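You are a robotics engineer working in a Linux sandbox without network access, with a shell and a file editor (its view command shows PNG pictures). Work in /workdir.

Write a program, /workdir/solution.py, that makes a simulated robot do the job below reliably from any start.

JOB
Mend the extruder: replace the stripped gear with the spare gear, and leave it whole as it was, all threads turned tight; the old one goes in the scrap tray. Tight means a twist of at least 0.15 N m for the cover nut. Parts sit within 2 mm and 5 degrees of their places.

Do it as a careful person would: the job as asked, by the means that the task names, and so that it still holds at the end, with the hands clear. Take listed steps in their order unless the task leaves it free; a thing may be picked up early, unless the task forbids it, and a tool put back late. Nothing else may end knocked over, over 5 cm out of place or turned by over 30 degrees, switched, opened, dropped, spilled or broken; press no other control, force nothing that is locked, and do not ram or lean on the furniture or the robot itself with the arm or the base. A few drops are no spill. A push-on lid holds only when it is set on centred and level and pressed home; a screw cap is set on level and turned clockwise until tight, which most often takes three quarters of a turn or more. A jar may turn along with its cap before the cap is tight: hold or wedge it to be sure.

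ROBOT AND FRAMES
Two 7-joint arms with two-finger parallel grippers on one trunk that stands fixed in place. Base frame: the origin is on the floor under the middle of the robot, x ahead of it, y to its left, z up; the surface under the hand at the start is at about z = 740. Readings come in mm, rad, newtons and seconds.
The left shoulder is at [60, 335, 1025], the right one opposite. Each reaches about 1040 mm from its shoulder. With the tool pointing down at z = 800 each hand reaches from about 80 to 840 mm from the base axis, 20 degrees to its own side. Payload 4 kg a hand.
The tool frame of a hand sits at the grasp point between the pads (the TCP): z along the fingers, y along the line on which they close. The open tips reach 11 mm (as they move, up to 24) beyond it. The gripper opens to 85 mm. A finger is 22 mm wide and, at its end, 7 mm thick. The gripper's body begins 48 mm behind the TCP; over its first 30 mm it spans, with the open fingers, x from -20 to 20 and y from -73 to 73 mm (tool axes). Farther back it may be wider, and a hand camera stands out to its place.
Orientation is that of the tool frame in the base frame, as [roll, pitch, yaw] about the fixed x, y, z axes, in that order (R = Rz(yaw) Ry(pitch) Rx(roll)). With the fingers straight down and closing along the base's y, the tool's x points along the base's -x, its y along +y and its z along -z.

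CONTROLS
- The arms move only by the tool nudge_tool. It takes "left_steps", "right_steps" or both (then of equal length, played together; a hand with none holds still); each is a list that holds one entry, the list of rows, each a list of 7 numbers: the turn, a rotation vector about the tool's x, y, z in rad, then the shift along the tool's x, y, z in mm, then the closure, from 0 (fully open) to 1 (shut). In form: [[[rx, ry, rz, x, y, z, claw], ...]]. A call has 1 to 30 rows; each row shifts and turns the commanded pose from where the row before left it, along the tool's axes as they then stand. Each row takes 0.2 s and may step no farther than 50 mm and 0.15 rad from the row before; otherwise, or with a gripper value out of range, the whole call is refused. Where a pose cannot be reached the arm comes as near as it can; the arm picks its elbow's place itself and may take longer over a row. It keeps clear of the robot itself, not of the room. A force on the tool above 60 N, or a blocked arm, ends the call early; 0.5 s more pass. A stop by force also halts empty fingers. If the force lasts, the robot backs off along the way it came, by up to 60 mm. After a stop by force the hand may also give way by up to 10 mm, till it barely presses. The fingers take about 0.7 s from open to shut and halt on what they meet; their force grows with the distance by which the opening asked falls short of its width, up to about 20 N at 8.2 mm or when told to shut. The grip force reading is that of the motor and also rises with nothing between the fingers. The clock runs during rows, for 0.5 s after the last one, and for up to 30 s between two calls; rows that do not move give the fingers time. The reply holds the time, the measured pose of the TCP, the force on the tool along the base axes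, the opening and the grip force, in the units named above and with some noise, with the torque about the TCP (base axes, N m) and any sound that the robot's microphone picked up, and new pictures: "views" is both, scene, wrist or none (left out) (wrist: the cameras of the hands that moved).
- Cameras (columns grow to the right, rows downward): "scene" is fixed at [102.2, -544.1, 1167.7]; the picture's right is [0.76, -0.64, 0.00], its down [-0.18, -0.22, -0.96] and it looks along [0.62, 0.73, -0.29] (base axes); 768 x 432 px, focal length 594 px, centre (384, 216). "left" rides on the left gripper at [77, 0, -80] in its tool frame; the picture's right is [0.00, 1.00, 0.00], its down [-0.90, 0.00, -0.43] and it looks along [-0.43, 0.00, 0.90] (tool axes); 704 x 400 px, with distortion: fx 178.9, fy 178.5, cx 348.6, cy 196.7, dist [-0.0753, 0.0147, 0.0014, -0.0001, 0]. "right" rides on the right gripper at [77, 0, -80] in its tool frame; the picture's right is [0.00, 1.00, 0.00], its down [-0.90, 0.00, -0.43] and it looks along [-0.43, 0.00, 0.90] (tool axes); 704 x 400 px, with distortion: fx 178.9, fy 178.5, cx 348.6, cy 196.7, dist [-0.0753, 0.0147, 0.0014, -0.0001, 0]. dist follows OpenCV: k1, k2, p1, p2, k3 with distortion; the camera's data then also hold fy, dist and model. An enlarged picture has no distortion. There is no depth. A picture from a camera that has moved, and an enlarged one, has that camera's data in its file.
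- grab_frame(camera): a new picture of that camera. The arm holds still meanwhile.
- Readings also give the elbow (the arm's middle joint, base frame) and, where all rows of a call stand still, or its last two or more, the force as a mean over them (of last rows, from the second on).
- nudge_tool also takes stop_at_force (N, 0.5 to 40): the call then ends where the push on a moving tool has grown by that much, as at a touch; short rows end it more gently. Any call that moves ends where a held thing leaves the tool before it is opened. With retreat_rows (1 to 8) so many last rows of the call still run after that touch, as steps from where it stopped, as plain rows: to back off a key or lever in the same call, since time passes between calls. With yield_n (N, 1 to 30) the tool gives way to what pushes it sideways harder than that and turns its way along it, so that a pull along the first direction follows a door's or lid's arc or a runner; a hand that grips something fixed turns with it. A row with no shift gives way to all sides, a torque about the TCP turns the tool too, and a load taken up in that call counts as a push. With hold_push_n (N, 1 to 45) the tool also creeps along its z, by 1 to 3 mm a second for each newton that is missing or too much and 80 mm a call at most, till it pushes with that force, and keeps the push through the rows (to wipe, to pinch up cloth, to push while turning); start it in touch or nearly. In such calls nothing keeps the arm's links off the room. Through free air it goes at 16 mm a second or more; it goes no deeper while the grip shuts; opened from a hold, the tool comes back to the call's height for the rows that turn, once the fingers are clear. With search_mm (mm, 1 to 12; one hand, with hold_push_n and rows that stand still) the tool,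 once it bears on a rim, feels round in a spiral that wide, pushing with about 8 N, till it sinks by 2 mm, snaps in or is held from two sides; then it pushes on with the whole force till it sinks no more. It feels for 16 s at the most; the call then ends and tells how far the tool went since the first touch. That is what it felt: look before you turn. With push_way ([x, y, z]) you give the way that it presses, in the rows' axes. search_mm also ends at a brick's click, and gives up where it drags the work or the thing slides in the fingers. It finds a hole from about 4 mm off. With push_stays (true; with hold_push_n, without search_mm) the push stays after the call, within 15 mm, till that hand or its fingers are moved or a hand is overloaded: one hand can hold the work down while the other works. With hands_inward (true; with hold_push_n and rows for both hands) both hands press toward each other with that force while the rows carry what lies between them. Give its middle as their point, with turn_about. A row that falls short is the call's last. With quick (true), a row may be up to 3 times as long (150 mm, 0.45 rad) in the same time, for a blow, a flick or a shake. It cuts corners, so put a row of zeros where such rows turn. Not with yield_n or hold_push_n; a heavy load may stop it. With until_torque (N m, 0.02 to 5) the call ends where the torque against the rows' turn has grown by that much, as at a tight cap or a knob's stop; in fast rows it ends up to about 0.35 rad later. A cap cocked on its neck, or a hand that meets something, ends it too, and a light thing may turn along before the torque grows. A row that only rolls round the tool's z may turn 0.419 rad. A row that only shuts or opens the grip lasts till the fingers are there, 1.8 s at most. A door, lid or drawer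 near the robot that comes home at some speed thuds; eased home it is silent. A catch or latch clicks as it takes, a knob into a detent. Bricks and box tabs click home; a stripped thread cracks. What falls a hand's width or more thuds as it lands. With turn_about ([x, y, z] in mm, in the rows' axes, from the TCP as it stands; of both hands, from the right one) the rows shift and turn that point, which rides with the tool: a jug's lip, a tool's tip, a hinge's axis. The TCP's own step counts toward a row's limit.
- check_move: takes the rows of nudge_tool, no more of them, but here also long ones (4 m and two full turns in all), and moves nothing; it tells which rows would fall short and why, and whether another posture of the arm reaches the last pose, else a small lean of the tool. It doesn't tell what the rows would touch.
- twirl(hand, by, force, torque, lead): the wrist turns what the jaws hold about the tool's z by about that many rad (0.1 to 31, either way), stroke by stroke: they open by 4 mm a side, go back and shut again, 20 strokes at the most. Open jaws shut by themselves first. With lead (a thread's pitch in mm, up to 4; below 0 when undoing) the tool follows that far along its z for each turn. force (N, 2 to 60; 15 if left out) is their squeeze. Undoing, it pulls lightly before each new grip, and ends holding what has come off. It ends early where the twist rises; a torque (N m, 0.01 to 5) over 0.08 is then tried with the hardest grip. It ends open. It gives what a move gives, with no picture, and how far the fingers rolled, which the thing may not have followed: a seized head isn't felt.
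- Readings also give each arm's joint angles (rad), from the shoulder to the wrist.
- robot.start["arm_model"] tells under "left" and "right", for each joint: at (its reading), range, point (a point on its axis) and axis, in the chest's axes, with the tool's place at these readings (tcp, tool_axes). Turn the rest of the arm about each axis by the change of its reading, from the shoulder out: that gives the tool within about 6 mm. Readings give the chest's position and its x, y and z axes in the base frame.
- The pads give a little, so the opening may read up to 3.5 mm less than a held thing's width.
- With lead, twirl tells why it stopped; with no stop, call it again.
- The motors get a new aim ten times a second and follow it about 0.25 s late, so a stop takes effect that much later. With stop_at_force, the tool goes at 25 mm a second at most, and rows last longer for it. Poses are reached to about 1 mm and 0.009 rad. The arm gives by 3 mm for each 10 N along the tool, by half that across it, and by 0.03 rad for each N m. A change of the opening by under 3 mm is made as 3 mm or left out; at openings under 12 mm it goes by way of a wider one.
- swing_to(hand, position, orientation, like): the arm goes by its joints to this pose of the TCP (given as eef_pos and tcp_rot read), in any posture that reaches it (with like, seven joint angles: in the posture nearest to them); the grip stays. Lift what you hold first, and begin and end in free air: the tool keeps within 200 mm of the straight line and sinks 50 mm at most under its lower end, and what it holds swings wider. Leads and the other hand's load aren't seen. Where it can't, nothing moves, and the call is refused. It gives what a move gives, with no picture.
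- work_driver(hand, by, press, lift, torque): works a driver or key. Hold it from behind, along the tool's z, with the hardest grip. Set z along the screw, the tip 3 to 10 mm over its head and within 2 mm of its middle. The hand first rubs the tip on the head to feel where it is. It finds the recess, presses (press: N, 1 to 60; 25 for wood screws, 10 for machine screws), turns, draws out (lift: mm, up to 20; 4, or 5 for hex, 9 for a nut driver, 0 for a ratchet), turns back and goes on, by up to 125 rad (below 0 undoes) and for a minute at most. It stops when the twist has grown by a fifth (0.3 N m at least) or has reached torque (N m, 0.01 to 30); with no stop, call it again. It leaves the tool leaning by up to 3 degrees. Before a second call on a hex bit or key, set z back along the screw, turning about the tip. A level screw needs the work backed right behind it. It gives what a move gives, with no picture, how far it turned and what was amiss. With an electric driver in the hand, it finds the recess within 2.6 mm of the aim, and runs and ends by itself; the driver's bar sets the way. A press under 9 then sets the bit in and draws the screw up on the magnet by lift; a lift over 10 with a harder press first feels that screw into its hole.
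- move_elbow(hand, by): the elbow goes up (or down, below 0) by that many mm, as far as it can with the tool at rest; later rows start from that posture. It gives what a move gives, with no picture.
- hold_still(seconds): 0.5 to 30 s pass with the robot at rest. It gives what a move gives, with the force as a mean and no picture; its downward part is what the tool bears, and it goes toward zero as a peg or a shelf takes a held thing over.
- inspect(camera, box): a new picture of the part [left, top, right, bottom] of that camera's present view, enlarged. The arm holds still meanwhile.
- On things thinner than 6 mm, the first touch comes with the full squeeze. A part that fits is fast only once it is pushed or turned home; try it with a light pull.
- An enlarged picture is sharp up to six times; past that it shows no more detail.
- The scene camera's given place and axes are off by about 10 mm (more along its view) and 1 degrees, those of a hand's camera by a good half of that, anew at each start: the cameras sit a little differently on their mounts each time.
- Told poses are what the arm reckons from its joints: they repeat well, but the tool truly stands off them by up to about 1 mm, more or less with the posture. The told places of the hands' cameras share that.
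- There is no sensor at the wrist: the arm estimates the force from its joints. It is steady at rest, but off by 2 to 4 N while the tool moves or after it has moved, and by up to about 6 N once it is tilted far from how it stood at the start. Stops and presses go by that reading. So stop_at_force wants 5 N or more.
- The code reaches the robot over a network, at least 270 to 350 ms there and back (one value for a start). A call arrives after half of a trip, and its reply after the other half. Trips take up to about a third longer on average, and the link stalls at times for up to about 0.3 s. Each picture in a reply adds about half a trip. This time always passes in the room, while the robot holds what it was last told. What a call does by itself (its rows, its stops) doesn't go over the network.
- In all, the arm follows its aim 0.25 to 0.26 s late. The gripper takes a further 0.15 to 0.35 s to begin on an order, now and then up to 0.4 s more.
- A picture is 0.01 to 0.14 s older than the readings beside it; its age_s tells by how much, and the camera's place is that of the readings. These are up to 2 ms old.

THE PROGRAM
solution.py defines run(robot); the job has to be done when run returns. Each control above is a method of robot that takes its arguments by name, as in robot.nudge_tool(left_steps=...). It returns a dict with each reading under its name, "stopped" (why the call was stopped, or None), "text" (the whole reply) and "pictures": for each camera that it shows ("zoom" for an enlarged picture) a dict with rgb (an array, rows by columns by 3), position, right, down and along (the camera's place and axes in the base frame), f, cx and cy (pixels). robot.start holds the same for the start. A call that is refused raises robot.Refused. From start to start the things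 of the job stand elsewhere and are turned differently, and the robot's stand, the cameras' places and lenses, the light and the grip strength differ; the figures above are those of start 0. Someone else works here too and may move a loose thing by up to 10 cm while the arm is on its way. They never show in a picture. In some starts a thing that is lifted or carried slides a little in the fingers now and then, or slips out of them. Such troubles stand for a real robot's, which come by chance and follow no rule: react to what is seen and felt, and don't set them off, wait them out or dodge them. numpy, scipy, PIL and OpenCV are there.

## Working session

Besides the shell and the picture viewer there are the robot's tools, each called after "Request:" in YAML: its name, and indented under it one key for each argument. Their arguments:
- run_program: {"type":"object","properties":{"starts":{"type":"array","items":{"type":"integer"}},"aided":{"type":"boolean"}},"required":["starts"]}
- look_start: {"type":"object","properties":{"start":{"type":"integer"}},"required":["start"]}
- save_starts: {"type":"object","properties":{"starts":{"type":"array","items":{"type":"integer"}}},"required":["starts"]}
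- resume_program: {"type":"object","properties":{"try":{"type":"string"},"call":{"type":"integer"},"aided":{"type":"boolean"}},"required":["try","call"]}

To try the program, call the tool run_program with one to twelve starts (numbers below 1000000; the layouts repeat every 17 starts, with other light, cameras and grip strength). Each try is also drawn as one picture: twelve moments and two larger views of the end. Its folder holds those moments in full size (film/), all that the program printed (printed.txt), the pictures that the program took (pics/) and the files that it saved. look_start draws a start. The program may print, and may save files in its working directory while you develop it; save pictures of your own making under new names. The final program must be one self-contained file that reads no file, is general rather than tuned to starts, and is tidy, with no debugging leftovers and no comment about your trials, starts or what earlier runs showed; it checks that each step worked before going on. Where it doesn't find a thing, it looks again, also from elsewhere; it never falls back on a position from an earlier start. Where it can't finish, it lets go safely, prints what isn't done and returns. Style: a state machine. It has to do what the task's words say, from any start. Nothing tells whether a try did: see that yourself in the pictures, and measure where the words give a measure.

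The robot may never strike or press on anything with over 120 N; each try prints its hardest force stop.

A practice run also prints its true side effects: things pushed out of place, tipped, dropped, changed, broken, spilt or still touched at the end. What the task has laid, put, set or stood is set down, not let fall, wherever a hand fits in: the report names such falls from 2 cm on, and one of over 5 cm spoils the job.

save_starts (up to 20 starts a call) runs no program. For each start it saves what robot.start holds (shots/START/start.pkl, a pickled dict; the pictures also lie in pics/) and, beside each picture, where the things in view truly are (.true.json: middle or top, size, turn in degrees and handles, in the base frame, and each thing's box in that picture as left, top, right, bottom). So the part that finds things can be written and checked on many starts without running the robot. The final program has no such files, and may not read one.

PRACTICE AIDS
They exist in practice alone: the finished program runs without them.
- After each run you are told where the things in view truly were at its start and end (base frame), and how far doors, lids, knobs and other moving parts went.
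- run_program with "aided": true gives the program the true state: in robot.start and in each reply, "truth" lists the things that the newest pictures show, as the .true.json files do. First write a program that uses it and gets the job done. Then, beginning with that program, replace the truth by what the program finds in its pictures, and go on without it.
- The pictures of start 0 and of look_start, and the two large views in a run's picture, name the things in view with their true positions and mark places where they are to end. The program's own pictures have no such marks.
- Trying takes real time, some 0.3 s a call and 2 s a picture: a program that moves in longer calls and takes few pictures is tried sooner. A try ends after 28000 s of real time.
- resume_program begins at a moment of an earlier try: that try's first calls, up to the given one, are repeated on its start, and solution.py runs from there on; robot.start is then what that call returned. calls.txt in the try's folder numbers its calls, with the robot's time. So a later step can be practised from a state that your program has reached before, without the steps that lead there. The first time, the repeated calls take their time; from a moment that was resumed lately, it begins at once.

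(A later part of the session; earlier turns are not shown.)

Request:
run_program:
  starts: [88,89,90,91,92,93,94,95,96,97,98,99]

```text
start 88: the program ran to its end; ended at 1265 s after 368 calls; force stops 0; side effects: none; picture: runs/047_start88/film.png
truly, at the start (base frame, mm): spare gear middle [665.0, 32.0, 759.0], turned -109.0 degrees; extruder cover middle [681.0, -76.0, 825.0], turned -90.0 degrees; cover nut middle [681.0, -31.0, 837.0], turned -90.0 degrees; cover nut middle [681.0, -121.0, 837.0], turned -90.0 degrees; stripped gear middle [681.0, -86.0, 808.0], turned -84.0 degrees; scrap tray top [681.0, 139.0, 744.0], turned 90.0 degrees; yellow fuse middle [655.0, -374.0, 756.0], turned -90.0 degrees; blue motor driver middle [707.0, -374.0, 759.0], turned -90.0 degrees; wireless module middle [655.0, -464.0, 754.0], turned -90.0 degrees; gold motor driver middle [707.0, -419.0, 759.0], turned -90.0 degrees; scrap tray middle [681.0, 139.0, 749.0], turned -90.0 degrees; blue motor driver middle [707.0, -464.0, 759.0], turned -90.0 degrees
truly, at the end (base frame, mm): spare gear middle [681.0, -86.0, 808.0], turned -109.0 degrees; extruder cover middle [682.0, -76.0, 825.0], turned -90.0 degrees; cover nut middle [681.0, -31.0, 837.0], turned -118.0 degrees; cover nut middle [681.0, -121.0, 837.0], turned -117.0 degrees; stripped gear middle [685.0, 143.0, 762.0], turned -159.0 degrees; scrap tray top [681.0, 139.0, 744.0], turned 90.0 degrees; yellow fuse middle [655.0, -374.0, 756.0], turned -90.0 degrees; wireless module middle [655.0, -464.0, 754.0], turned -90.0 degrees; blue motor driver middle [707.0, -374.0, 759.0], turned -90.0 degrees; gold motor driver middle [707.0, -419.0, 759.0], turned -90.0 degrees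; scrap tray middle [681.0, 139.0, 749.0], turned -90.0 degrees; blue motor driver middle [707.0, -464.0, 759.0], turned -90.0 degrees
scrap_gear: the stripped gear does not stand where it was set down
The extruder is mended.
clock 1265.2 calls 368 pics 73 cpu 37

start 89: the program ran to its end; ended at 1296 s after 379 calls; force stops 0; side effects: none; picture: runs/047_start89/film.png
truly, at the start (base frame, mm): spare gear middle [790.0, -192.0, 759.0], turned 173.0 degrees; extruder cover middle [681.0, -26.0, 825.0], turned -90.0 degrees; cover nut middle [681.0, 19.0, 837.0], turned -90.0 degrees; cover nut middle [681.0, -71.0, 837.0], turned -90.0 degrees; stripped gear middle [681.0, -36.0, 808.0], turned -84.0 degrees; scrap tray top [725.0, 103.0, 744.0], turned -64.0 degrees; scrap tray middle [725.0, 103.0, 749.0], turned 116.0 degrees
truly, at the end (base frame, mm): spare gear middle [681.0, -36.0, 808.0], turned 132.0 degrees; extruder cover middle [681.0, -26.0, 825.0], turned -90.0 degrees; cover nut middle [681.0, 19.0, 837.0], turned 59.0 degrees; cover nut middle [681.0, -71.0, 837.0], turned -117.0 degrees; stripped gear middle [723.0, 101.0, 763.0], turned -89.0 degrees; scrap tray top [725.0, 103.0, 744.0], turned -64.0 degrees; yellow fuse middle [655.0, -324.0, 756.0], turned -90.0 degrees; red fuse middle [655.0, -369.0, 756.0], turned -90.0 degrees; wireless module middle [655.0, -414.0, 754.0], turned -90.0 degrees; blue motor driver middle [707.0, -324.0, 759.0], turned -90.0 degrees; gold motor driver middle [707.0, -369.0, 759.0], turned -90.0 degrees; blue motor driver middle [707.0, -414.0, 759.0], turned -90.0 degrees; blue motor driver middle [707.0, -459.0, 759.0], turned -90.0 degrees
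scrap_gear: the stripped gear does not stand where it was set down
The extruder is mended.
clock 1295.3 calls 379 pics 75 cpu 37

start 90: the program ran to its end; ended at 1284 s after 361 calls; force stops 0; side effects: none; picture: runs/047_start90/film.png
truly, at the start (base frame, mm): spare gear middle [707.0, -247.0, 759.0], turned -8.0 degrees; extruder cover middle [631.0, -76.0, 825.0], turned -90.0 degrees; cover nut middle [631.0, -31.0, 837.0], turned -90.0 degrees; cover nut middle [631.0, -121.0, 837.0], turned -90.0 degrees; stripped gear middle [631.0, -86.0, 808.0], turned -84.0 degrees; scrap tray top [631.0, 139.0, 744.0], turned 90.0 degrees; scrap tray middle [631.0, 139.0, 749.0], turned -90.0 degrees; yellow fuse middle [605.0, -374.0, 756.0], turned -90.0 degrees; red fuse middle [605.0, -419.0, 756.0], turned -90.0 degrees
truly, at the end (base frame, mm): spare gear middle [631.0, -86.0, 808.0], turned -12.0 degrees; extruder cover middle [631.0, -76.0, 825.0], turned -90.0 degrees; cover nut middle [631.0, -31.0, 837.0], turned -127.0 degrees; cover nut middle [631.0, -121.0, 837.0], turned -126.0 degrees; stripped gear middle [632.0, 140.0, 763.0], turned -97.0 degrees; scrap tray top [631.0, 139.0, 744.0], turned 90.0 degrees; yellow fuse middle [605.0, -374.0, 756.0], turned -90.0 degrees; red fuse middle [605.0, -419.0, 756.0], turned -90.0 degrees; wireless module middle [605.0, -464.0, 754.0], turned -90.0 degrees; blue motor driver middle [657.0, -374.0, 759.0], turned -90.0 degrees; gold motor driver middle [657.0, -419.0, 759.0], turned -90.0 degrees; scrap tray middle [631.0, 139.0, 749.0], turned -90.0 degrees; blue motor driver middle [657.0, -464.0, 759.0], turned -90.0 degrees; blue motor driver middle [657.0,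 -509.0, 759.0], turned -90.0 degrees
The extruder is mended.
clock 1283.4 calls 361 pics 70 cpu 30

start 91: the program ran to its end; ended at 1248 s after 360 calls; force stops 0; side effects: none; picture: runs/047_start91/film.png
truly, at the start (base frame, mm): spare gear middle [623.0, -120.0, 759.0], turned 135.0 degrees; extruder cover middle [631.0, -26.0, 825.0], turned -90.0 degrees; cover nut middle [631.0, 19.0, 837.0], turned -90.0 degrees; cover nut middle [631.0, -71.0, 837.0], turned -90.0 degrees; stripped gear middle [631.0, -36.0, 808.0], turned -84.0 degrees; scrap tray top [658.0, 100.0, 744.0], turned 162.0 degrees; yellow fuse middle [605.0, -324.0, 756.0], turned -90.0 degrees; red fuse middle [605.0, -369.0, 756.0], turned -90.0 degrees; blue motor driver middle [657.0, -324.0, 759.0], turned -90.0 degrees; scrap tray middle [658.0, 100.0, 749.0], turned -18.0 degrees; wireless module middle [605.0, -414.0, 754.0], turned -90.0 degrees; gold motor driver middle [657.0, -369.0, 759.0], turned -90.0 degrees
truly, at the end (base frame, mm): spare gear middle [631.0, -36.0, 808.0], turned -168.0 degrees; extruder cover middle [631.0, -26.0, 825.0], turned -90.0 degrees; cover nut middle [631.0, 19.0, 837.0], turned -115.0 degrees; cover nut middle [631.0, -71.0, 837.0], turned -115.0 degrees; stripped gear middle [658.0, 99.0, 763.0], turned -108.0 degrees; scrap tray top [658.0, 100.0, 744.0], turned 162.0 degrees; yellow fuse middle [605.0, -324.0, 756.0], turned -90.0 degrees; red fuse middle [605.0, -369.0, 756.0], turned -90.0 degrees; wireless module middle [605.0, -414.0, 754.0], turned -90.0 degrees; blue motor driver middle [657.0, -324.0, 759.0], turned -90.0 degrees; gold motor driver middle [657.0, -369.0, 759.0], turned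 -90.0 degrees; blue motor driver middle [657.0, -414.0, 759.0], turned -90.0 degrees; blue motor driver middle [657.0, -459.0, 759.0], turned -90.0 degrees; scrap tray middle [658.0, 100.0, 749.0], turned -18.0 degrees
The extruder is mended.
clock 1247.4 calls 360 pics 73 cpu 32

start 92: the program ran to its end; ended at 1330 s after 401 calls; force stops 0; side effects: none; picture: runs/047_start92/film.png
truly, at the start (base frame, mm): spare gear middle [399.0, 96.0, 759.0], turned -85.0 degrees; extruder cover middle [581.0, 73.0, 825.0], turned -90.0 degrees; cover nut middle [581.0, 118.0, 837.0], turned -90.0 degrees; cover nut middle [581.0, 28.0, 837.0], turned -90.0 degrees; stripped gear middle [581.0, 63.0, 808.0], turned -84.0 degrees; scrap tray top [581.0, 289.0, 744.0], turned 90.0 degrees; yellow fuse middle [555.0, -224.0, 756.0], turned -90.0 degrees; blue motor driver middle [607.0, -224.0, 759.0], turned -90.0 degrees; red fuse middle [555.0, -269.0, 756.0], turned -90.0 degrees; gold motor driver middle [607.0, -269.0, 759.0], turned -90.0 degrees; wireless module middle [555.0, -314.0, 754.0], turned -90.0 degrees; blue motor driver middle [607.0, -314.0, 759.0], turned -90.0 degrees; scrap tray middle [581.0, 289.0, 749.0], turned -90.0 degrees; blue motor driver middle [607.0, -359.0, 759.0], turned -90.0 degrees
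truly, at the end (base frame, mm): spare gear middle [581.0, 63.0, 808.0], turned -60.0 degrees; extruder cover middle [582.0, 73.0, 825.0], turned -90.0 degrees; cover nut middle [581.0, 119.0, 837.0], turned 36.0 degrees; cover nut middle [581.0, 29.0, 837.0], turned -142.0 degrees; stripped gear middle [580.0, 288.0, 763.0], turned -108.0 degrees; scrap tray top [581.0, 288.0, 744.0], turned 90.0 degrees; red fuse middle [555.0, -269.0, 756.0], turned -90.0 degrees; wireless module middle [555.0, -314.0, 754.0], turned -90.0 degrees; yellow fuse middle [555.0, -224.0, 756.0], turned -90.0 degrees; scrap tray middle [581.0, 288.0, 749.0], turned -90.0 degrees; blue motor driver middle [607.0, -314.0, 759.0], turned -90.0 degrees; gold motor driver middle [607.0, -269.0, 759.0], turned -90.0 degrees; blue motor driver middle [607.0, -359.0, 759.0], turned -90.0 degrees; blue motor driver middle [607.0, -224.0, 759.0], turned -90.0 degrees
The extruder is mended.
clock 1329.6 calls 401 pics 86 cpu 36

start 93: the program ran to its end; ended at 1237 s after 351 calls; force stops 0; side effects: none; picture: runs/047_start93/film.png
truly, at the start (base frame, mm): spare gear middle [707.0, 11.0, 759.0], turned -39.0 degrees; extruder cover middle [631.0, -26.0, 825.0], turned -90.0 degrees; cover nut middle [631.0, 19.0, 837.0], turned -90.0 degrees; cover nut middle [631.0, -71.0, 837.0], turned -90.0 degrees; stripped gear middle [631.0, -36.0, 808.0], turned -84.0 degrees; scrap tray top [649.0, 112.0, 744.0], turned 92.0 degrees; scrap tray middle [649.0, 112.0, 749.0], turned -88.0 degrees; yellow fuse middle [605.0, -324.0, 756.0], turned -90.0 degrees; red fuse middle [605.0, -369.0, 756.0], turned -90.0 degrees; blue motor driver middle [657.0, -324.0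, 759.0], turned -90.0 degrees; gold motor driver middle [657.0, -369.0, 759.0], turned -90.0 degrees; wireless module middle [605.0, -414.0, 754.0], turned -90.0 degrees; blue motor driver middle [657.0, -414.0, 759.0], turned -90.0 degrees
truly, at the end (base frame, mm): spare gear middle [631.0, -36.0, 808.0], turned -12.0 degrees; extruder cover middle [631.0, -26.0, 825.0], turned -90.0 degrees; cover nut middle [631.0, 19.0, 837.0], turned -126.0 degrees; cover nut middle [631.0, -71.0, 837.0], turned -127.0 degrees; stripped gear middle [648.0, 110.0, 763.0], turned -106.0 degrees; scrap tray top [649.0, 112.0, 744.0], turned 92.0 degrees; yellow fuse middle [605.0, -324.0, 756.0], turned -90.0 degrees; red fuse middle [605.0, -369.0, 756.0], turned -90.0 degrees; wireless module middle [605.0, -414.0, 754.0], turned -90.0 degrees; blue motor driver middle [657.0, -324.0, 759.0], turned -90.0 degrees; gold motor driver middle [657.0, -369.0, 759.0], turned -90.0 degrees; blue motor driver middle [657.0, -414.0, 759.0], turned -90.0 degrees; blue motor driver middle [657.0, -459.0, 759.0], turned -90.0 degrees; scrap tray middle [649.0, 112.0, 749.0], turned -88.0 degrees
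The extruder is mended.
clock 1237.1 calls 351 pics 69 cpu 29

start 94: the program ran to its end; ended at 1263 s after 367 calls; force stops 0; side effects: none; picture: runs/047_start94/film.png
truly, at the start (base frame, mm): spare gear middle [687.0, -120.0, 759.0], turned -24.0 degrees; extruder cover middle [631.0, -26.0, 825.0], turned -90.0 degrees; cover nut middle [631.0, 19.0, 837.0], turned -90.0 degrees; cover nut middle [631.0, -71.0, 837.0], turned -90.0 degrees; stripped gear middle [631.0, -36.0, 808.0], turned -84.0 degrees; scrap tray top [631.0, 189.0, 744.0], turned 90.0 degrees; yellow fuse middle [605.0, -324.0, 756.0], turned -90.0 degrees; red fuse middle [605.0, -369.0, 756.0], turned -90.0 degrees; blue motor driver middle [657.0, -324.0, 759.0], turned -90.0 degrees; scrap tray middle [631.0, 189.0, 749.0], turned -90.0 degrees; wireless module middle [605.0, -414.0, 754.0], turned -90.0 degrees; gold motor driver middle [657.0, -369.0, 759.0], turned -90.0 degrees; blue motor driver middle [657.0, -414.0, 759.0], turned -90.0 degrees; blue motor driver middle [657.0, -459.0, 759.0], turned -90.0 degrees
truly, at the end (base frame, mm): spare gear middle [631.0, -36.0, 808.0], turned -24.0 degrees; extruder cover middle [632.0, -26.0, 825.0], turned -90.0 degrees; cover nut middle [631.0, 19.0, 837.0], turned -138.0 degrees; cover nut middle [631.0, -71.0, 837.0], turned -135.0 degrees; stripped gear middle [630.0, 189.0, 763.0], turned -108.0 degrees; scrap tray top [631.0, 189.0, 744.0], turned 90.0 degrees; yellow fuse middle [605.0, -324.0, 756.0], turned -90.0 degrees; red fuse middle [605.0, -369.0, 756.0], turned -90.0 degrees; wireless module middle [605.0, -414.0, 754.0], turned -90.0 degrees; blue motor driver middle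 [657.0, -324.0, 759.0], turned -90.0 degrees; gold motor driver middle [657.0, -369.0, 759.0], turned -90.0 degrees; scrap tray middle [631.0, 189.0, 749.0], turned -90.0 degrees; blue motor driver middle [657.0, -414.0, 759.0], turned -90.0 degrees; blue motor driver middle [657.0, -459.0, 759.0], turned -90.0 degrees
The extruder is mended.
clock 1263.1 calls 367 pics 71 cpu 30

start 95: the program ran to its end; ended at 1325 s after 389 calls; force stops 0; side effects: none; picture: runs/047_start95/film.png
truly, at the start (base frame, mm): spare gear middle [524.0, 112.0, 759.0], turned 4.0 degrees; extruder cover middle [681.0, 23.0, 825.0], turned -90.0 degrees; cover nut middle [681.0, 68.0, 837.0], turned -90.0 degrees; cover nut middle [681.0, -22.0, 837.0], turned -90.0 degrees; stripped gear middle [681.0, 13.0, 808.0], turned -84.0 degrees; scrap tray top [634.0, 153.0, 744.0], turned 18.0 degrees; scrap tray middle [634.0, 153.0, 749.0], turned -162.0 degrees
truly, at the end (base frame, mm): spare gear middle [681.0, 13.0, 808.0], turned 24.0 degrees; extruder cover middle [681.0, 24.0, 825.0], turned -90.0 degrees; cover nut middle [681.0, 68.0, 837.0], turned 52.0 degrees; cover nut middle [681.0, -22.0, 837.0], turned -128.0 degrees; stripped gear middle [634.0, 153.0, 763.0], turned -102.0 degrees; scrap tray top [634.0, 153.0, 744.0], turned 18.0 degrees; yellow fuse middle [655.0, -274.0, 756.0], turned -90.0 degrees; wireless module middle [655.0, -364.0, 754.0], turned -90.0 degrees; scrap tray middle [634.0, 153.0, 749.0], turned -162.0 degrees; gold motor driver middle [707.0, -319.0, 759.0], turned -90.0 degrees; blue motor driver middle [707.0, -274.0, 759.0], turned -90.0 degrees; blue motor driver middle [707.0, -364.0, 759.0],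 turned -90.0 degrees; blue motor driver middle [707.0, -409.0, 759.0], turned -90.0 degrees
fit_cover: the cover is not where it was
The extruder is mended.
clock 1324.3 calls 389 pics 80 cpu 40

start 96: the program ran to its end; ended at 1292 s after 373 calls; force stops 0; side effects: none; picture: runs/047_start96/film.png
truly, at the start (base frame, mm): spare gear middle [505.0, 56.0, 759.0], turned -10.0 degrees; extruder cover middle [631.0, 23.0, 825.0], turned -90.0 degrees; cover nut middle [631.0, 68.0, 837.0], turned -90.0 degrees; cover nut middle [631.0, -22.0, 837.0], turned -90.0 degrees; stripped gear middle [631.0, 13.0, 808.0], turned -84.0 degrees; scrap tray top [631.0, 239.0, 744.0], turned 90.0 degrees; scrap tray middle [631.0, 239.0, 749.0], turned -90.0 degrees; blue motor driver middle [657.0, -274.0, 759.0], turned -90.0 degrees; gold motor driver middle [657.0, -319.0, 759.0], turned -90.0 degrees; wireless module middle [605.0, -364.0, 754.0], turned -90.0 degrees; blue motor driver middle [657.0, -364.0, 759.0], turned -90.0 degrees
truly, at the end (base frame, mm): spare gear middle [631.0, 13.0, 808.0], turned 12.0 degrees; extruder cover middle [632.0, 24.0, 825.0], turned -90.0 degrees; cover nut middle [631.0, 68.0, 837.0], turned 63.0 degrees; cover nut middle [631.0, -22.0, 837.0], turned -115.0 degrees; stripped gear middle [632.0, 236.0, 763.0], turned -107.0 degrees; scrap tray top [631.0, 238.0, 744.0], turned 90.0 degrees; yellow fuse middle [605.0, -274.0, 756.0], turned -90.0 degrees; wireless module middle [605.0, -364.0, 754.0], turned -90.0 degrees; scrap tray middle [631.0, 238.0, 749.0], turned -90.0 degrees; gold motor driver middle [657.0, -319.0, 759.0], turned -90.0 degrees; blue motor driver middle [657.0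, -274.0, 759.0], turned -90.0 degrees; blue motor driver middle [657.0, -364.0, 759.0], turned -90.0 degrees; blue motor driver middle [657.0, -409.0, 759.0], turned -90.0 degrees
The extruder is mended.
clock 1292.1 calls 373 pics 75 cpu 32

start 97: the program ran to its end; ended at 1305 s after 394 calls; force stops 0; side effects: none; picture: runs/047_start97/film.png
truly, at the start (base frame, mm): spare gear middle [551.0, -32.0, 759.0], turned -99.0 degrees; extruder cover middle [681.0, -76.0, 825.0], turned -90.0 degrees; cover nut middle [681.0, -31.0, 837.0], turned -90.0 degrees; cover nut middle [681.0, -121.0, 837.0], turned -90.0 degrees; stripped gear middle [681.0, -86.0, 808.0], turned -84.0 degrees; scrap tray top [681.0, 139.0, 744.0], turned 90.0 degrees; scrap tray middle [681.0, 139.0, 749.0], turned -90.0 degrees; yellow fuse middle [655.0, -374.0, 756.0], turned -90.0 degrees; red fuse middle [655.0, -419.0, 756.0], turned -90.0 degrees; blue motor driver middle [707.0, -374.0, 759.0], turned -90.0 degrees; wireless module middle [655.0, -464.0, 754.0], turned -90.0 degrees; gold motor driver middle [707.0, -419.0, 759.0], turned -90.0 degrees; blue motor driver middle [707.0, -464.0, 759.0], turned -90.0 degrees
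truly, at the end (base frame, mm): spare gear middle [681.0, -86.0, 808.0], turned -95.0 degrees; extruder cover middle [681.0, -76.0, 825.0], turned -90.0 degrees; cover nut middle [681.0, -31.0, 837.0], turned -126.0 degrees; cover nut middle [681.0, -121.0, 837.0], turned -129.0 degrees; stripped gear middle [685.0, 142.0, 762.0], turned -155.0 degrees; scrap tray top [681.0, 139.0, 744.0], turned 90.0 degrees; yellow fuse middle [655.0, -374.0, 756.0], turned -90.0 degrees; red fuse middle [655.0, -419.0, 756.0], turned -90.0 degrees; wireless module middle [655.0, -464.0, 754.0], turned -90.0 degrees; blue motor driver middle [707.0, -374.0, 759.0], turned -90.0 degrees; gold motor driver middle [707.0, -419.0, 759.0], turned -90.0 degrees; scrap tray middle [681.0, 139.0, 749.0], turned -90.0 degrees; blue motor driver middle [707.0, -464.0, 759.0], turned -90.0 degrees
scrap_gear: the stripped gear does not stand where it was set down
The extruder is mended.
clock 1304.8 calls 394 pics 80 cpu 40

start 98: the program ran to its end; ended at 1309 s after 386 calls; force stops 0; side effects: none; picture: runs/047_start98/film.png
truly, at the start (base frame, mm): spare gear middle [492.0, -105.0, 759.0], turned -142.0 degrees; extruder cover middle [681.0, -26.0, 825.0], turned -90.0 degrees; cover nut middle [681.0, 19.0, 837.0], turned -90.0 degrees; cover nut middle [681.0, -71.0, 837.0], turned -90.0 degrees; stripped gear middle [681.0, -36.0, 808.0], turned -84.0 degrees; scrap tray top [725.0, 101.0, 744.0], turned -126.0 degrees; blue motor driver middle [707.0, -324.0, 759.0], turned -90.0 degrees; wireless module middle [655.0, -414.0, 754.0], turned -90.0 degrees; gold motor driver middle [707.0, -369.0, 759.0], turned -90.0 degrees; blue motor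 driver middle [707.0, -414.0, 759.0], turned -90.0 degrees; blue motor driver middle [707.0, -459.0, 759.0], turned -90.0 degrees
truly, at the end (base frame, mm): spare gear middle [681.0, -37.0, 808.0], turned -156.0 degrees; extruder cover middle [681.0, -27.0, 825.0], turned -90.0 degrees; cover nut middle [681.0, 19.0, 837.0], turned 47.0 degrees; cover nut middle [681.0, -71.0, 837.0], turned -129.0 degrees; stripped gear middle [724.0, 101.0, 763.0], turned -89.0 degrees; scrap tray top [725.0, 101.0, 744.0], turned -126.0 degrees; wireless module middle [655.0, -414.0, 754.0], turned -90.0 degrees; blue motor driver middle [707.0, -324.0, 759.0], turned -90.0 degrees; gold motor driver middle [707.0, -369.0, 759.0], turned -90.0 degrees; blue motor driver middle [707.0, -414.0, 759.0], turned -90.0 degrees; blue motor driver middle [707.0, -459.0, 759.0], turned -90.0 degrees
The extruder is mended.
clock 1309.3 calls 386 pics 76 cpu 32

start 99: the program ran to its end; ended at 1275 s after 372 calls; force stops 0; side effects: none; picture: runs/047_start99/film.png
truly, at the start (base frame, mm): spare gear middle [470.0, -70.0, 759.0], turned 162.0 degrees; extruder cover middle [631.0, 23.0, 825.0], turned -90.0 degrees; cover nut middle [631.0, 68.0, 837.0], turned -90.0 degrees; cover nut middle [631.0, -22.0, 837.0], turned -90.0 degrees; stripped gear middle [631.0, 13.0, 808.0], turned -84.0 degrees; scrap tray top [631.0, 239.0, 744.0], turned 90.0 degrees; scrap tray middle [631.0, 239.0, 749.0], turned -90.0 degrees; yellow fuse middle [605.0, -274.0, 756.0], turned -90.0 degrees; red fuse middle [605.0, -319.0, 756.0], turned -90.0 degrees; blue motor driver middle [657.0, -274.0, 759.0], turned -90.0 degrees; wireless module middle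 [605.0, -364.0, 754.0], turned -90.0 degrees; gold motor driver middle [657.0, -319.0, 759.0], turned -90.0 degrees; blue motor driver middle [657.0, -364.0, 759.0], turned -90.0 degrees
truly, at the end (base frame, mm): spare gear middle [631.0, 13.0, 808.0], turned -168.0 degrees; extruder cover middle [631.0, 23.0, 825.0], turned -90.0 degrees; cover nut middle [631.0, 69.0, 837.0], turned 63.0 degrees; cover nut middle [631.0, -21.0, 837.0], turned -112.0 degrees; stripped gear middle [631.0, 238.0, 763.0], turned -108.0 degrees; scrap tray top [631.0, 238.0, 744.0], turned 90.0 degrees; red fuse middle [605.0, -319.0, 756.0], turned -90.0 degrees; yellow fuse middle [605.0, -274.0, 756.0], turned -90.0 degrees; wireless module middle [605.0, -364.0, 754.0], turned -90.0 degrees; scrap tray middle [631.0, 238.0, 749.0], turned -90.0 degrees; gold motor driver middle [657.0, -319.0, 759.0], turned -90.0 degrees; blue motor driver middle [657.0, -274.0, 759.0], turned -90.0 degrees; blue motor driver middle [657.0, -364.0, 759.0], turned -90.0 degrees; blue motor driver middle [657.0, -409.0, 759.0], turned -90.0 degrees
The extruder is mended.
clock 1275.1 calls 372 pics 75 cpu 32
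```

Request:
run_program:
  starts: [100,101,102,103,104,105,106,107,108,109,110,111]

```text
start 100: the program ran to its end; ended at 1242 s after 351 calls; force stops 0; side effects: none; picture: runs/048_start100/film.png
truly, at the start (base frame, mm): spare gear middle [698.0, -148.0, 759.0], turned -94.0 degrees; extruder cover middle [631.0, -27.0, 825.0], turned -90.0 degrees; cover nut middle [631.0, 18.0, 837.0], turned -90.0 degrees; cover nut middle [631.0, -72.0, 837.0], turned -90.0 degrees; stripped gear middle [631.0, -37.0, 808.0], turned -84.0 degrees; scrap tray top [631.0, 189.0, 744.0], turned 90.0 degrees; scrap tray middle [631.0, 189.0, 749.0], turned -90.0 degrees; yellow fuse middle [605.0, -324.0, 756.0], turned -90.0 degrees; red fuse middle [605.0, -369.0, 756.0], turned -90.0 degrees; blue motor driver middle [657.0, -324.0, 759.0], turned -90.0 degrees
truly, at the end (base frame, mm): spare gear middle [631.0, -36.0, 808.0], turned -96.0 degrees; extruder cover middle [631.0, -27.0, 825.0], turned -90.0 degrees; cover nut middle [631.0, 18.0, 837.0], turned -116.0 degrees; cover nut middle [631.0, -71.0, 837.0], turned -114.0 degrees; stripped gear middle [630.0, 188.0, 763.0], turned -108.0 degrees; scrap tray top [631.0, 189.0, 744.0], turned 90.0 degrees; yellow fuse middle [605.0, -324.0, 756.0], turned -90.0 degrees; red fuse middle [605.0, -369.0, 756.0], turned -90.0 degrees; wireless module middle [605.0, -414.0, 754.0], turned -90.0 degrees; blue motor driver middle [657.0, -324.0, 759.0], turned -90.0 degrees; gold motor driver middle [657.0, -369.0, 759.0], turned -90.0 degrees; scrap tray middle [631.0, 189.0, 749.0], turned -90.0 degrees; blue motor driver middle [657.0, -414.0, 759.0], turned -90.0 degrees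; blue motor driver middle [657.0, -459.0, 759.0], turned -90.0 degrees
The extruder is mended.
clock 1241.6 calls 351 pics 69 cpu 29

start 101: the program ran to its end; ended at 1265 s after 362 calls; force stops 0; side effects: none; picture: runs/048_start101/film.png
truly, at the start (base frame, mm): spare gear middle [392.0, -243.0, 759.0], turned -178.0 degrees; extruder cover middle [581.0, -76.0, 825.0], turned -90.0 degrees; cover nut middle [581.0, -31.0, 837.0], turned -90.0 degrees; cover nut middle [581.0, -121.0, 837.0], turned -90.0 degrees; stripped gear middle [581.0, -86.0, 808.0], turned -84.0 degrees; scrap tray top [581.0, 139.0, 744.0], turned 90.0 degrees; scrap tray middle [581.0, 139.0, 749.0], turned -90.0 degrees; yellow fuse middle [555.0, -374.0, 756.0], turned -90.0 degrees; red fuse middle [555.0, -419.0, 756.0], turned -90.0 degrees; blue motor driver middle [607.0, -374.0, 759.0], turned -90.0 degrees; gold motor driver middle [607.0, -419.0, 759.0], turned -90.0 degrees; wireless module middle [555.0, -464.0, 754.0], turned -90.0 degrees; blue motor driver middle [607.0, -464.0, 759.0], turned -90.0 degrees; blue motor driver middle [607.0, -509.0, 759.0], turned -90.0 degrees; extruder leaflet middle [824.0, 36.0, 873.0], turned -104.0 degrees
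truly, at the end (base frame, mm): spare gear middle [581.0, -87.0, 808.0], turned 180.0 degrees; extruder cover middle [581.0, -77.0, 825.0], turned -90.0 degrees; cover nut middle [581.0, -31.0, 837.0], turned -122.0 degrees; cover nut middle [581.0, -121.0, 837.0], turned -123.0 degrees; stripped gear middle [580.0, 138.0, 763.0], turned -108.0 degrees; scrap tray top [581.0, 139.0, 744.0], turned 90.0 degrees; yellow fuse middle [555.0, -374.0, 756.0], turned -90.0 degrees; red fuse middle [555.0, -419.0, 756.0], turned -90.0 degrees; blue motor driver middle [607.0, -374.0, 759.0], turned -90.0 degrees; wireless module middle [555.0, -464.0, 754.0], turned -90.0 degrees; gold motor driver middle [607.0, -419.0, 759.0], turned -90.0 degrees; scrap tray middle [581.0, 139.0, 749.0], turned -90.0 degrees; blue motor driver middle [607.0, -464.0, 759.0], turned -90.0 degrees; blue motor driver middle [607.0, -509.0, 759.0], turned -90.0 degrees
The extruder is mended.
clock 1265.3 calls 362 pics 74 cpu 31

start 102: the program ran to its end; ended at 1332 s after 394 calls; force stops 0; side effects: none; picture: runs/048_start102/film.png
truly, at the start (base frame, mm): spare gear middle [706.0, -97.0, 759.0], turned -147.0 degrees; extruder cover middle [631.0, 23.0, 825.0], turned -90.0 degrees; cover nut middle [631.0, 68.0, 837.0], turned -90.0 degrees; cover nut middle [631.0, -22.0, 837.0], turned -90.0 degrees; stripped gear middle [631.0, 13.0, 808.0], turned -84.0 degrees; scrap tray top [594.0, 160.0, 744.0], turned -10.0 degrees; scrap tray middle [594.0, 160.0, 749.0], turned 170.0 degrees; yellow fuse middle [605.0, -274.0, 756.0], turned -90.0 degrees; red fuse middle [605.0, -319.0, 756.0], turned -90.0 degrees; blue motor driver middle [657.0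, -274.0, 759.0], turned -90.0 degrees; wireless module middle [605.0, -364.0, 754.0], turned -90.0 degrees; gold motor driver middle [657.0, -319.0, 759.0], turned -90.0 degrees
truly, at the end (base frame, mm): spare gear middle [631.0, 13.0, 808.0], turned -144.0 degrees; extruder cover middle [631.0, 24.0, 825.0], turned -90.0 degrees; cover nut middle [631.0, 69.0, 837.0], turned 42.0 degrees; cover nut middle [631.0, -22.0, 837.0], turned -130.0 degrees; stripped gear middle [593.0, 160.0, 763.0], turned -100.0 degrees; scrap tray top [594.0, 160.0, 744.0], turned -10.0 degrees; red fuse middle [605.0, -319.0, 756.0], turned -90.0 degrees; yellow fuse middle [605.0, -274.0, 756.0], turned -90.0 degrees; wireless module middle [605.0, -364.0, 754.0], turned -90.0 degrees; scrap tray middle [594.0, 160.0, 749.0], turned 170.0 degrees; gold motor driver middle [657.0, -319.0, 759.0], turned -90.0 degrees; blue motor driver middle [657.0, -274.0, 759.0], turned -90.0 degrees; blue motor driver middle [657.0, -364.0, 759.0], turned -90.0 degrees; blue motor driver middle [657.0, -409.0, 759.0], turned -90.0 degrees
screw_on: the cover nut is not where it was
The extruder is mended.
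clock 1331.4 calls 394 pics 77 cpu 36

start 103: the program ran to its end; ended at 1289 s after 367 calls; force stops 0; side effects: none; picture: runs/048_start103/film.png
truly, at the start (base frame, mm): spare gear middle [605.0, -215.0, 759.0], turned 43.0 degrees; extruder cover middle [581.0, -76.0, 825.0], turned -90.0 degrees; cover nut middle [581.0, -31.0, 837.0], turned -90.0 degrees; cover nut middle [581.0, -121.0, 837.0], turned -90.0 degrees; stripped gear middle [581.0, -86.0, 808.0], turned -84.0 degrees; scrap tray top [561.0, 58.0, 744.0], turned 88.0 degrees; scrap tray middle [561.0, 58.0, 749.0], turned -92.0 degrees; yellow fuse middle [555.0, -374.0, 756.0], turned -90.0 degrees; red fuse middle [555.0, -419.0, 756.0], turned -90.0 degrees; blue motor driver middle [607.0, -374.0, 759.0], turned -90.0 degrees; extruder leaflet middle [813.0, 52.0, 873.0], turned -83.0 degrees; gold motor driver middle [607.0, -419.0, 759.0], turned -90.0 degrees; wireless module middle [555.0, -464.0, 754.0], turned -90.0 degrees
truly, at the end (base frame, mm): spare gear middle [581.0, -86.0, 808.0], turned 36.0 degrees; extruder cover middle [581.0, -76.0, 825.0], turned -90.0 degrees; cover nut middle [581.0, -31.0, 837.0], turned -129.0 degrees; cover nut middle [581.0, -121.0, 837.0], turned -131.0 degrees; stripped gear middle [559.0, 58.0, 763.0], turned -104.0 degrees; scrap tray top [561.0, 58.0, 744.0], turned 88.0 degrees; yellow fuse middle [555.0, -374.0, 756.0], turned -90.0 degrees; red fuse middle [555.0, -419.0, 756.0], turned -90.0 degrees; blue motor driver middle [607.0, -374.0, 759.0], turned -90.0 degrees; wireless module middle [555.0, -464.0, 754.0], turned -90.0 degrees; gold motor driver middle [607.0, -419.0, 759.0], turned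 -90.0 degrees; blue motor driver middle [607.0, -464.0, 759.0], turned -90.0 degrees; blue motor driver middle [607.0, -509.0, 759.0], turned -90.0 degrees; scrap tray middle [561.0, 58.0, 749.0], turned -92.0 degrees
The extruder is mended.
clock 1288.4 calls 367 pics 71 cpu 30

start 104: the program ran to its end; ended at 1259 s after 365 calls; force stops 0; side effects: none; picture: runs/048_start104/film.png
truly, at the start (base frame, mm): spare gear middle [706.0, -243.0, 759.0], turned 172.0 degrees; extruder cover middle [631.0, -126.0, 825.0], turned -90.0 degrees; cover nut middle [631.0, -81.0, 837.0], turned -90.0 degrees; cover nut middle [631.0, -171.0, 837.0], turned -90.0 degrees; stripped gear middle [631.0, -136.0, 808.0], turned -84.0 degrees; scrap tray top [631.0, 89.0, 744.0], turned 90.0 degrees; yellow fuse middle [605.0, -424.0, 756.0], turned -90.0 degrees; blue motor driver middle [657.0, -424.0, 759.0], turned -90.0 degrees; wireless module middle [605.0, -514.0, 754.0], turned -90.0 degrees; gold motor driver middle [657.0, -469.0, 759.0], turned -90.0 degrees; scrap tray middle [631.0, 89.0, 749.0], turned -90.0 degrees; blue motor driver middle [657.0, -514.0, 759.0], turned -90.0 degrees; blue motor driver middle [657.0, -559.0, 759.0], turned -90.0 degrees
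truly, at the end (base frame, mm): spare gear middle [631.0, -136.0, 808.0], turned 168.0 degrees; extruder cover middle [631.0, -126.0, 825.0], turned -90.0 degrees; cover nut middle [631.0, -81.0, 837.0], turned -129.0 degrees; cover nut middle [631.0, -171.0, 837.0], turned -128.0 degrees; stripped gear middle [631.0, 89.0, 763.0], turned -48.0 degrees; scrap tray top [631.0, 89.0, 744.0], turned 90.0 degrees; yellow fuse middle [605.0, -424.0, 756.0], turned -90.0 degrees; blue motor driver middle [657.0, -424.0, 759.0], turned -90.0 degrees; wireless module middle [605.0, -514.0, 754.0], turned -90.0 degrees; gold motor driver middle [657.0, -469.0, 759.0], turned -90.0 degrees; scrap tray middle [631.0, 89.0, 749.0], turned -90.0 degrees; blue motor driver middle [657.0, -514.0, 759.0], turned -90.0 degrees
The extruder is mended.
clock 1258.5 calls 365 pics 71 cpu 29

start 105: the program ran to its end; ended at 1272 s after 370 calls; force stops 0; side effects: none; picture: runs/048_start105/film.png
truly, at the start (base frame, mm): spare gear middle [665.0, 32.0, 759.0], turned -109.0 degrees; extruder cover middle [681.0, -76.0, 825.0], turned -90.0 degrees; cover nut middle [681.0, -31.0, 837.0], turned -90.0 degrees; cover nut middle [681.0, -121.0, 837.0], turned -90.0 degrees; stripped gear middle [681.0, -86.0, 808.0], turned -84.0 degrees; scrap tray top [681.0, 139.0, 744.0], turned 90.0 degrees; scrap tray middle [681.0, 139.0, 749.0], turned -90.0 degrees
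truly, at the end (base frame, mm): spare gear middle [681.0, -87.0, 808.0], turned -96.0 degrees; extruder cover middle [682.0, -77.0, 825.0], turned -90.0 degrees; cover nut middle [681.0, -31.0, 837.0], turned -130.0 degrees; cover nut middle [681.0, -121.0, 837.0], turned -131.0 degrees; stripped gear middle [681.0, 139.0, 763.0], turned -156.0 degrees; scrap tray top [681.0, 139.0, 744.0], turned 90.0 degrees; wireless module middle [655.0, -464.0, 754.0], turned -90.0 degrees; blue motor driver middle [707.0, -374.0, 759.0], turned -90.0 degrees; gold motor driver middle [707.0, -419.0, 759.0], turned -90.0 degrees; scrap tray middle [681.0, 139.0, 749.0], turned -90.0 degrees; blue motor driver middle [707.0, -464.0, 759.0], turned -90.0 degrees
The extruder is mended.
clock 1271.6 calls 370 pics 71 cpu 30

start 106: the program ran to its end; ended at 1348 s after 410 calls; force stops 0; side effects: none; picture: runs/048_start106/film.png
truly, at the start (base frame, mm): spare gear middle [790.0, -192.0, 759.0], turned 173.0 degrees; extruder cover middle [681.0, -27.0, 825.0], turned -90.0 degrees; cover nut middle [681.0, 18.0, 837.0], turned -90.0 degrees; cover nut middle [681.0, -72.0, 837.0], turned -90.0 degrees; stripped gear middle [681.0, -37.0, 808.0], turned -84.0 degrees; scrap tray top [725.0, 103.0, 744.0], turned -64.0 degrees; scrap tray middle [725.0, 103.0, 749.0], turned 116.0 degrees; yellow fuse middle [655.0, -324.0, 756.0], turned -90.0 degrees
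truly, at the end (base frame, mm): spare gear middle [681.0, -37.0, 808.0], turned 144.0 degrees; extruder cover middle [681.0, -26.0, 825.0], turned -90.0 degrees; cover nut middle [681.0, 18.0, 837.0], turned 38.0 degrees; cover nut middle [681.0, -72.0, 837.0], turned -134.0 degrees; stripped gear middle [726.0, 104.0, 763.0], turned -93.0 degrees; scrap tray top [725.0, 103.0, 744.0], turned -64.0 degrees; yellow fuse middle [655.0, -324.0, 756.0], turned -90.0 degrees; red fuse middle [655.0, -369.0, 756.0], turned -90.0 degrees; wireless module middle [655.0, -414.0, 754.0], turned -90.0 degrees; blue motor driver middle [707.0, -324.0, 759.0], turned -90.0 degrees; gold motor driver middle [707.0, -369.0, 759.0], turned -90.0 degrees; blue motor driver middle [707.0, -414.0, 759.0], turned -90.0 degrees; blue motor driver middle [707.0, -459.0, 759.0], turned -90.0 degrees
screw_on: the cover nut is not where it was
The extruder is mended.
clock 1348.3 calls 410 pics 83 cpu 39

start 107: the program ran to its end; ended at 1261 s after 367 calls; force stops 0; side effects: none; picture: runs/048_start107/film.png
truly, at the start (base frame, mm): spare gear middle [707.0, -247.0, 759.0], turned -8.0 degrees; extruder cover middle [631.0, -76.0, 825.0], turned -90.0 degrees; cover nut middle [631.0, -31.0, 837.0], turned -90.0 degrees; cover nut middle [631.0, -121.0, 837.0], turned -90.0 degrees; stripped gear middle [631.0, -86.0, 808.0], turned -84.0 degrees; scrap tray top [631.0, 139.0, 744.0], turned 90.0 degrees; scrap tray middle [631.0, 139.0, 749.0], turned -90.0 degrees; yellow fuse middle [605.0, -374.0, 756.0], turned -90.0 degrees; red fuse middle [605.0, -419.0, 756.0], turned -90.0 degrees; blue motor driver middle [657.0, -374.0, 759.0],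 turned -90.0 degrees; wireless module middle [605.0, -464.0, 754.0], turned -90.0 degrees; gold motor driver middle [657.0, -419.0, 759.0], turned -90.0 degrees; blue motor driver middle [657.0, -464.0, 759.0], turned -90.0 degrees; blue motor driver middle [657.0, -509.0, 759.0], turned -90.0 degrees; extruder leaflet middle [885.0, -5.0, 873.0], turned -87.0 degrees
truly, at the end (base frame, mm): spare gear middle [631.0, -87.0, 808.0], turned -12.0 degrees; extruder cover middle [631.0, -76.0, 825.0], turned -90.0 degrees; cover nut middle [631.0, -31.0, 837.0], turned -132.0 degrees; cover nut middle [631.0, -121.0, 837.0], turned -131.0 degrees; stripped gear middle [630.0, 138.0, 763.0], turned -96.0 degrees; scrap tray top [631.0, 139.0, 744.0], turned 90.0 degrees; yellow fuse middle [605.0, -374.0, 756.0], turned -90.0 degrees; red fuse middle [605.0, -419.0, 756.0], turned -90.0 degrees; wireless module middle [605.0, -464.0, 754.0], turned -90.0 degrees; blue motor driver middle [657.0, -374.0, 759.0], turned -90.0 degrees; gold motor driver middle [657.0, -419.0, 759.0], turned -90.0 degrees; scrap tray middle [631.0, 139.0, 749.0], turned -90.0 degrees; blue motor driver middle [657.0, -464.0, 759.0], turned -90.0 degrees; blue motor driver middle [657.0, -509.0, 759.0], turned -90.0 degrees
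The extruder is mended.
clock 1260.5 calls 367 pics 71 cpu 29

start 108: the program ran to its end; ended at 1297 s after 399 calls; force stops 0; side effects: none; picture: runs/048_start108/film.png
truly, at the start (base frame, mm): spare gear middle [623.0, -120.0, 759.0], turned 135.0 degrees; extruder cover middle [631.0, -26.0, 825.0], turned -90.0 degrees; cover nut middle [631.0, 19.0, 837.0], turned -90.0 degrees; cover nut middle [631.0, -71.0, 837.0], turned -90.0 degrees; stripped gear middle [631.0, -36.0, 808.0], turned -84.0 degrees; scrap tray top [658.0, 100.0, 744.0], turned 162.0 degrees; scrap tray middle [658.0, 100.0, 749.0], turned -18.0 degrees; yellow fuse middle [605.0, -324.0, 756.0], turned -90.0 degrees; red fuse middle [605.0, -369.0, 756.0], turned -90.0 degrees
truly, at the end (base frame, mm): spare gear middle [631.0, -36.0, 808.0], turned 108.0 degrees; extruder cover middle [631.0, -26.0, 825.0], turned -90.0 degrees; cover nut middle [631.0, 19.0, 837.0], turned -134.0 degrees; cover nut middle [631.0, -71.0, 837.0], turned -130.0 degrees; stripped gear middle [658.0, 100.0, 763.0], turned -108.0 degrees; scrap tray top [658.0, 100.0, 744.0], turned 162.0 degrees; yellow fuse middle [605.0, -324.0, 756.0], turned -90.0 degrees; red fuse middle [605.0, -369.0, 756.0], turned -90.0 degrees; wireless module middle [605.0, -414.0, 754.0], turned -90.0 degrees; blue motor driver middle [657.0, -324.0, 759.0], turned -90.0 degrees; gold motor driver middle [657.0, -369.0, 759.0], turned -90.0 degrees; blue motor driver middle [657.0, -414.0, 759.0], turned -90.0 degrees; blue motor driver middle [657.0, -459.0, 759.0], turned -90.0 degrees; scrap tray middle [658.0, 100.0, 749.0], turned -18.0 degrees
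fit_gear: the spare gear is not where it was
The extruder is mended.
clock 1296.7 calls 399 pics 81 cpu 40

start 109: the program ran to its end; ended at 1341 s after 403 calls; force stops 0; side effects: none; picture: runs/048_start109/film.png
truly, at the start (base frame, mm): spare gear middle [399.0, 96.0, 759.0], turned -85.0 degrees; extruder cover middle [581.0, 73.0, 825.0], turned -90.0 degrees; cover nut middle [581.0, 118.0, 837.0], turned -90.0 degrees; cover nut middle [581.0, 28.0, 837.0], turned -90.0 degrees; stripped gear middle [581.0, 63.0, 808.0], turned -84.0 degrees; scrap tray top [581.0, 289.0, 744.0], turned 90.0 degrees; scrap tray middle [581.0, 289.0, 749.0], turned -90.0 degrees; extruder leaflet middle [815.0, 202.0, 873.0], turned -94.0 degrees; yellow fuse middle [555.0, -224.0, 756.0], turned -90.0 degrees; red fuse middle [555.0, -269.0, 756.0], turned -90.0 degrees; blue motor driver middle [607.0, -224.0, 759.0], turned -90.0 degrees; gold motor driver middle [607.0, -269.0, 759.0], turned -90.0 degrees; wireless module middle [555.0, -314.0, 754.0], turned -90.0 degrees
truly, at the end (base frame, mm): spare gear middle [581.0, 63.0, 808.0], turned -60.0 degrees; extruder cover middle [582.0, 73.0, 825.0], turned -90.0 degrees; cover nut middle [581.0, 118.0, 837.0], turned 49.0 degrees; cover nut middle [581.0, 29.0, 837.0], turned -130.0 degrees; stripped gear middle [582.0, 289.0, 763.0], turned -110.0 degrees; scrap tray top [581.0, 288.0, 744.0], turned 90.0 degrees; red fuse middle [555.0, -269.0, 756.0], turned -90.0 degrees; wireless module middle [555.0, -314.0, 754.0], turned -90.0 degrees; yellow fuse middle [555.0, -224.0, 756.0], turned -90.0 degrees; scrap tray middle [581.0, 288.0, 749.0], turned -90.0 degrees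; blue motor driver middle [607.0, -314.0, 759.0], turned -90.0 degrees; gold motor driver middle [607.0, -269.0, 759.0], turned -90.0 degrees; blue motor driver middle [607.0, -359.0, 759.0], turned -90.0 degrees; blue motor driver middle [607.0, -224.0, 759.0], turned -90.0 degrees
fit_gear: the spare gear is not where it was
The extruder is mended.
clock 1340.8 calls 403 pics 82 cpu 39

start 110: the program ran to its end; ended at 1297 s after 371 calls; force stops 0; side effects: none; picture: runs/048_start110/film.png
truly, at the start (base frame, mm): spare gear middle [707.0, 11.0, 759.0], turned -39.0 degrees; extruder cover middle [631.0, -26.0, 825.0], turned -90.0 degrees; cover nut middle [631.0, 19.0, 837.0], turned -90.0 degrees; cover nut middle [631.0, -71.0, 837.0], turned -90.0 degrees; stripped gear middle [631.0, -36.0, 808.0], turned -84.0 degrees; scrap tray top [649.0, 112.0, 744.0], turned 92.0 degrees; scrap tray middle [649.0, 112.0, 749.0], turned -88.0 degrees; yellow fuse middle [605.0, -324.0, 756.0], turned -90.0 degrees; red fuse middle [605.0, -369.0, 756.0], turned -90.0 degrees; blue motor driver middle [657.0, -324.0, 759.0], turned -90.0 degrees; gold motor driver middle [657.0, -369.0, 759.0], turned -90.0 degrees; wireless module middle [605.0, -414.0, 754.0], turned -90.0 degrees; blue motor driver middle [657.0, -414.0, 759.0], turned -90.0 degrees
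truly, at the end (base frame, mm): spare gear middle [631.0, -36.0, 808.0], turned -12.0 degrees; extruder cover middle [631.0, -27.0, 825.0], turned -90.0 degrees; cover nut middle [631.0, 19.0, 837.0], turned -113.0 degrees; cover nut middle [631.0, -71.0, 837.0], turned -112.0 degrees; stripped gear middle [648.0, 111.0, 763.0], turned -111.0 degrees; scrap tray top [649.0, 112.0, 744.0], turned 92.0 degrees; yellow fuse middle [605.0, -324.0, 756.0], turned -90.0 degrees; red fuse middle [605.0, -369.0, 756.0], turned -90.0 degrees; wireless module middle [605.0, -414.0, 754.0], turned -90.0 degrees; blue motor driver middle [657.0, -324.0, 759.0], turned -90.0 degrees; gold motor driver middle [657.0, -369.0, 759.0], turned -90.0 degrees; blue motor driver middle [657.0, -414.0, 759.0], turned -90.0 degrees; blue motor driver middle [657.0, -459.0, 759.0], turned -90.0 degrees; scrap tray middle [649.0, 112.0, 749.0], turned -88.0 degrees
The extruder is mended.
clock 1296.9 calls 371 pics 73 cpu 31

start 111: the program ran to its end; ended at 1229 s after 351 calls; force stops 0; side effects: none; picture: runs/048_start111/film.png
truly, at the start (base frame, mm): spare gear middle [687.0, -120.0, 759.0], turned -24.0 degrees; extruder cover middle [631.0, -26.0, 825.0], turned -90.0 degrees; cover nut middle [631.0, 19.0, 837.0], turned -90.0 degrees; cover nut middle [631.0, -71.0, 837.0], turned -90.0 degrees; stripped gear middle [631.0, -36.0, 808.0], turned -84.0 degrees; scrap tray top [631.0, 189.0, 744.0], turned 90.0 degrees; scrap tray middle [631.0, 189.0, 749.0], turned -90.0 degrees; red fuse middle [605.0, -369.0, 756.0], turned -90.0 degrees; blue motor driver middle [657.0, -324.0, 759.0], turned -90.0 degrees
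truly, at the end (base frame, mm): spare gear middle [631.0, -36.0, 808.0], turned -36.0 degrees; extruder cover middle [631.0, -26.0, 825.0], turned -90.0 degrees; cover nut middle [631.0, 19.0, 837.0], turned -124.0 degrees; cover nut middle [631.0, -71.0, 837.0], turned -122.0 degrees; stripped gear middle [630.0, 188.0, 763.0], turned -108.0 degrees; scrap tray top [631.0, 189.0, 744.0], turned 90.0 degrees; red fuse middle [605.0, -369.0, 756.0], turned -90.0 degrees; wireless module middle [605.0, -414.0, 754.0], turned -90.0 degrees; blue motor driver middle [657.0, -324.0, 759.0], turned -90.0 degrees; gold motor driver middle [657.0, -369.0, 759.0], turned -90.0 degrees; scrap tray middle [631.0, 189.0, 749.0], turned -90.0 degrees; blue motor driver middle [657.0, -414.0, 759.0], turned -90.0 degrees; blue motor driver middle [657.0, -459.0, 759.0], turned -90.0 degrees
The extruder is mended.
clock 1229.2 calls 351 pics 69 cpu 29
```

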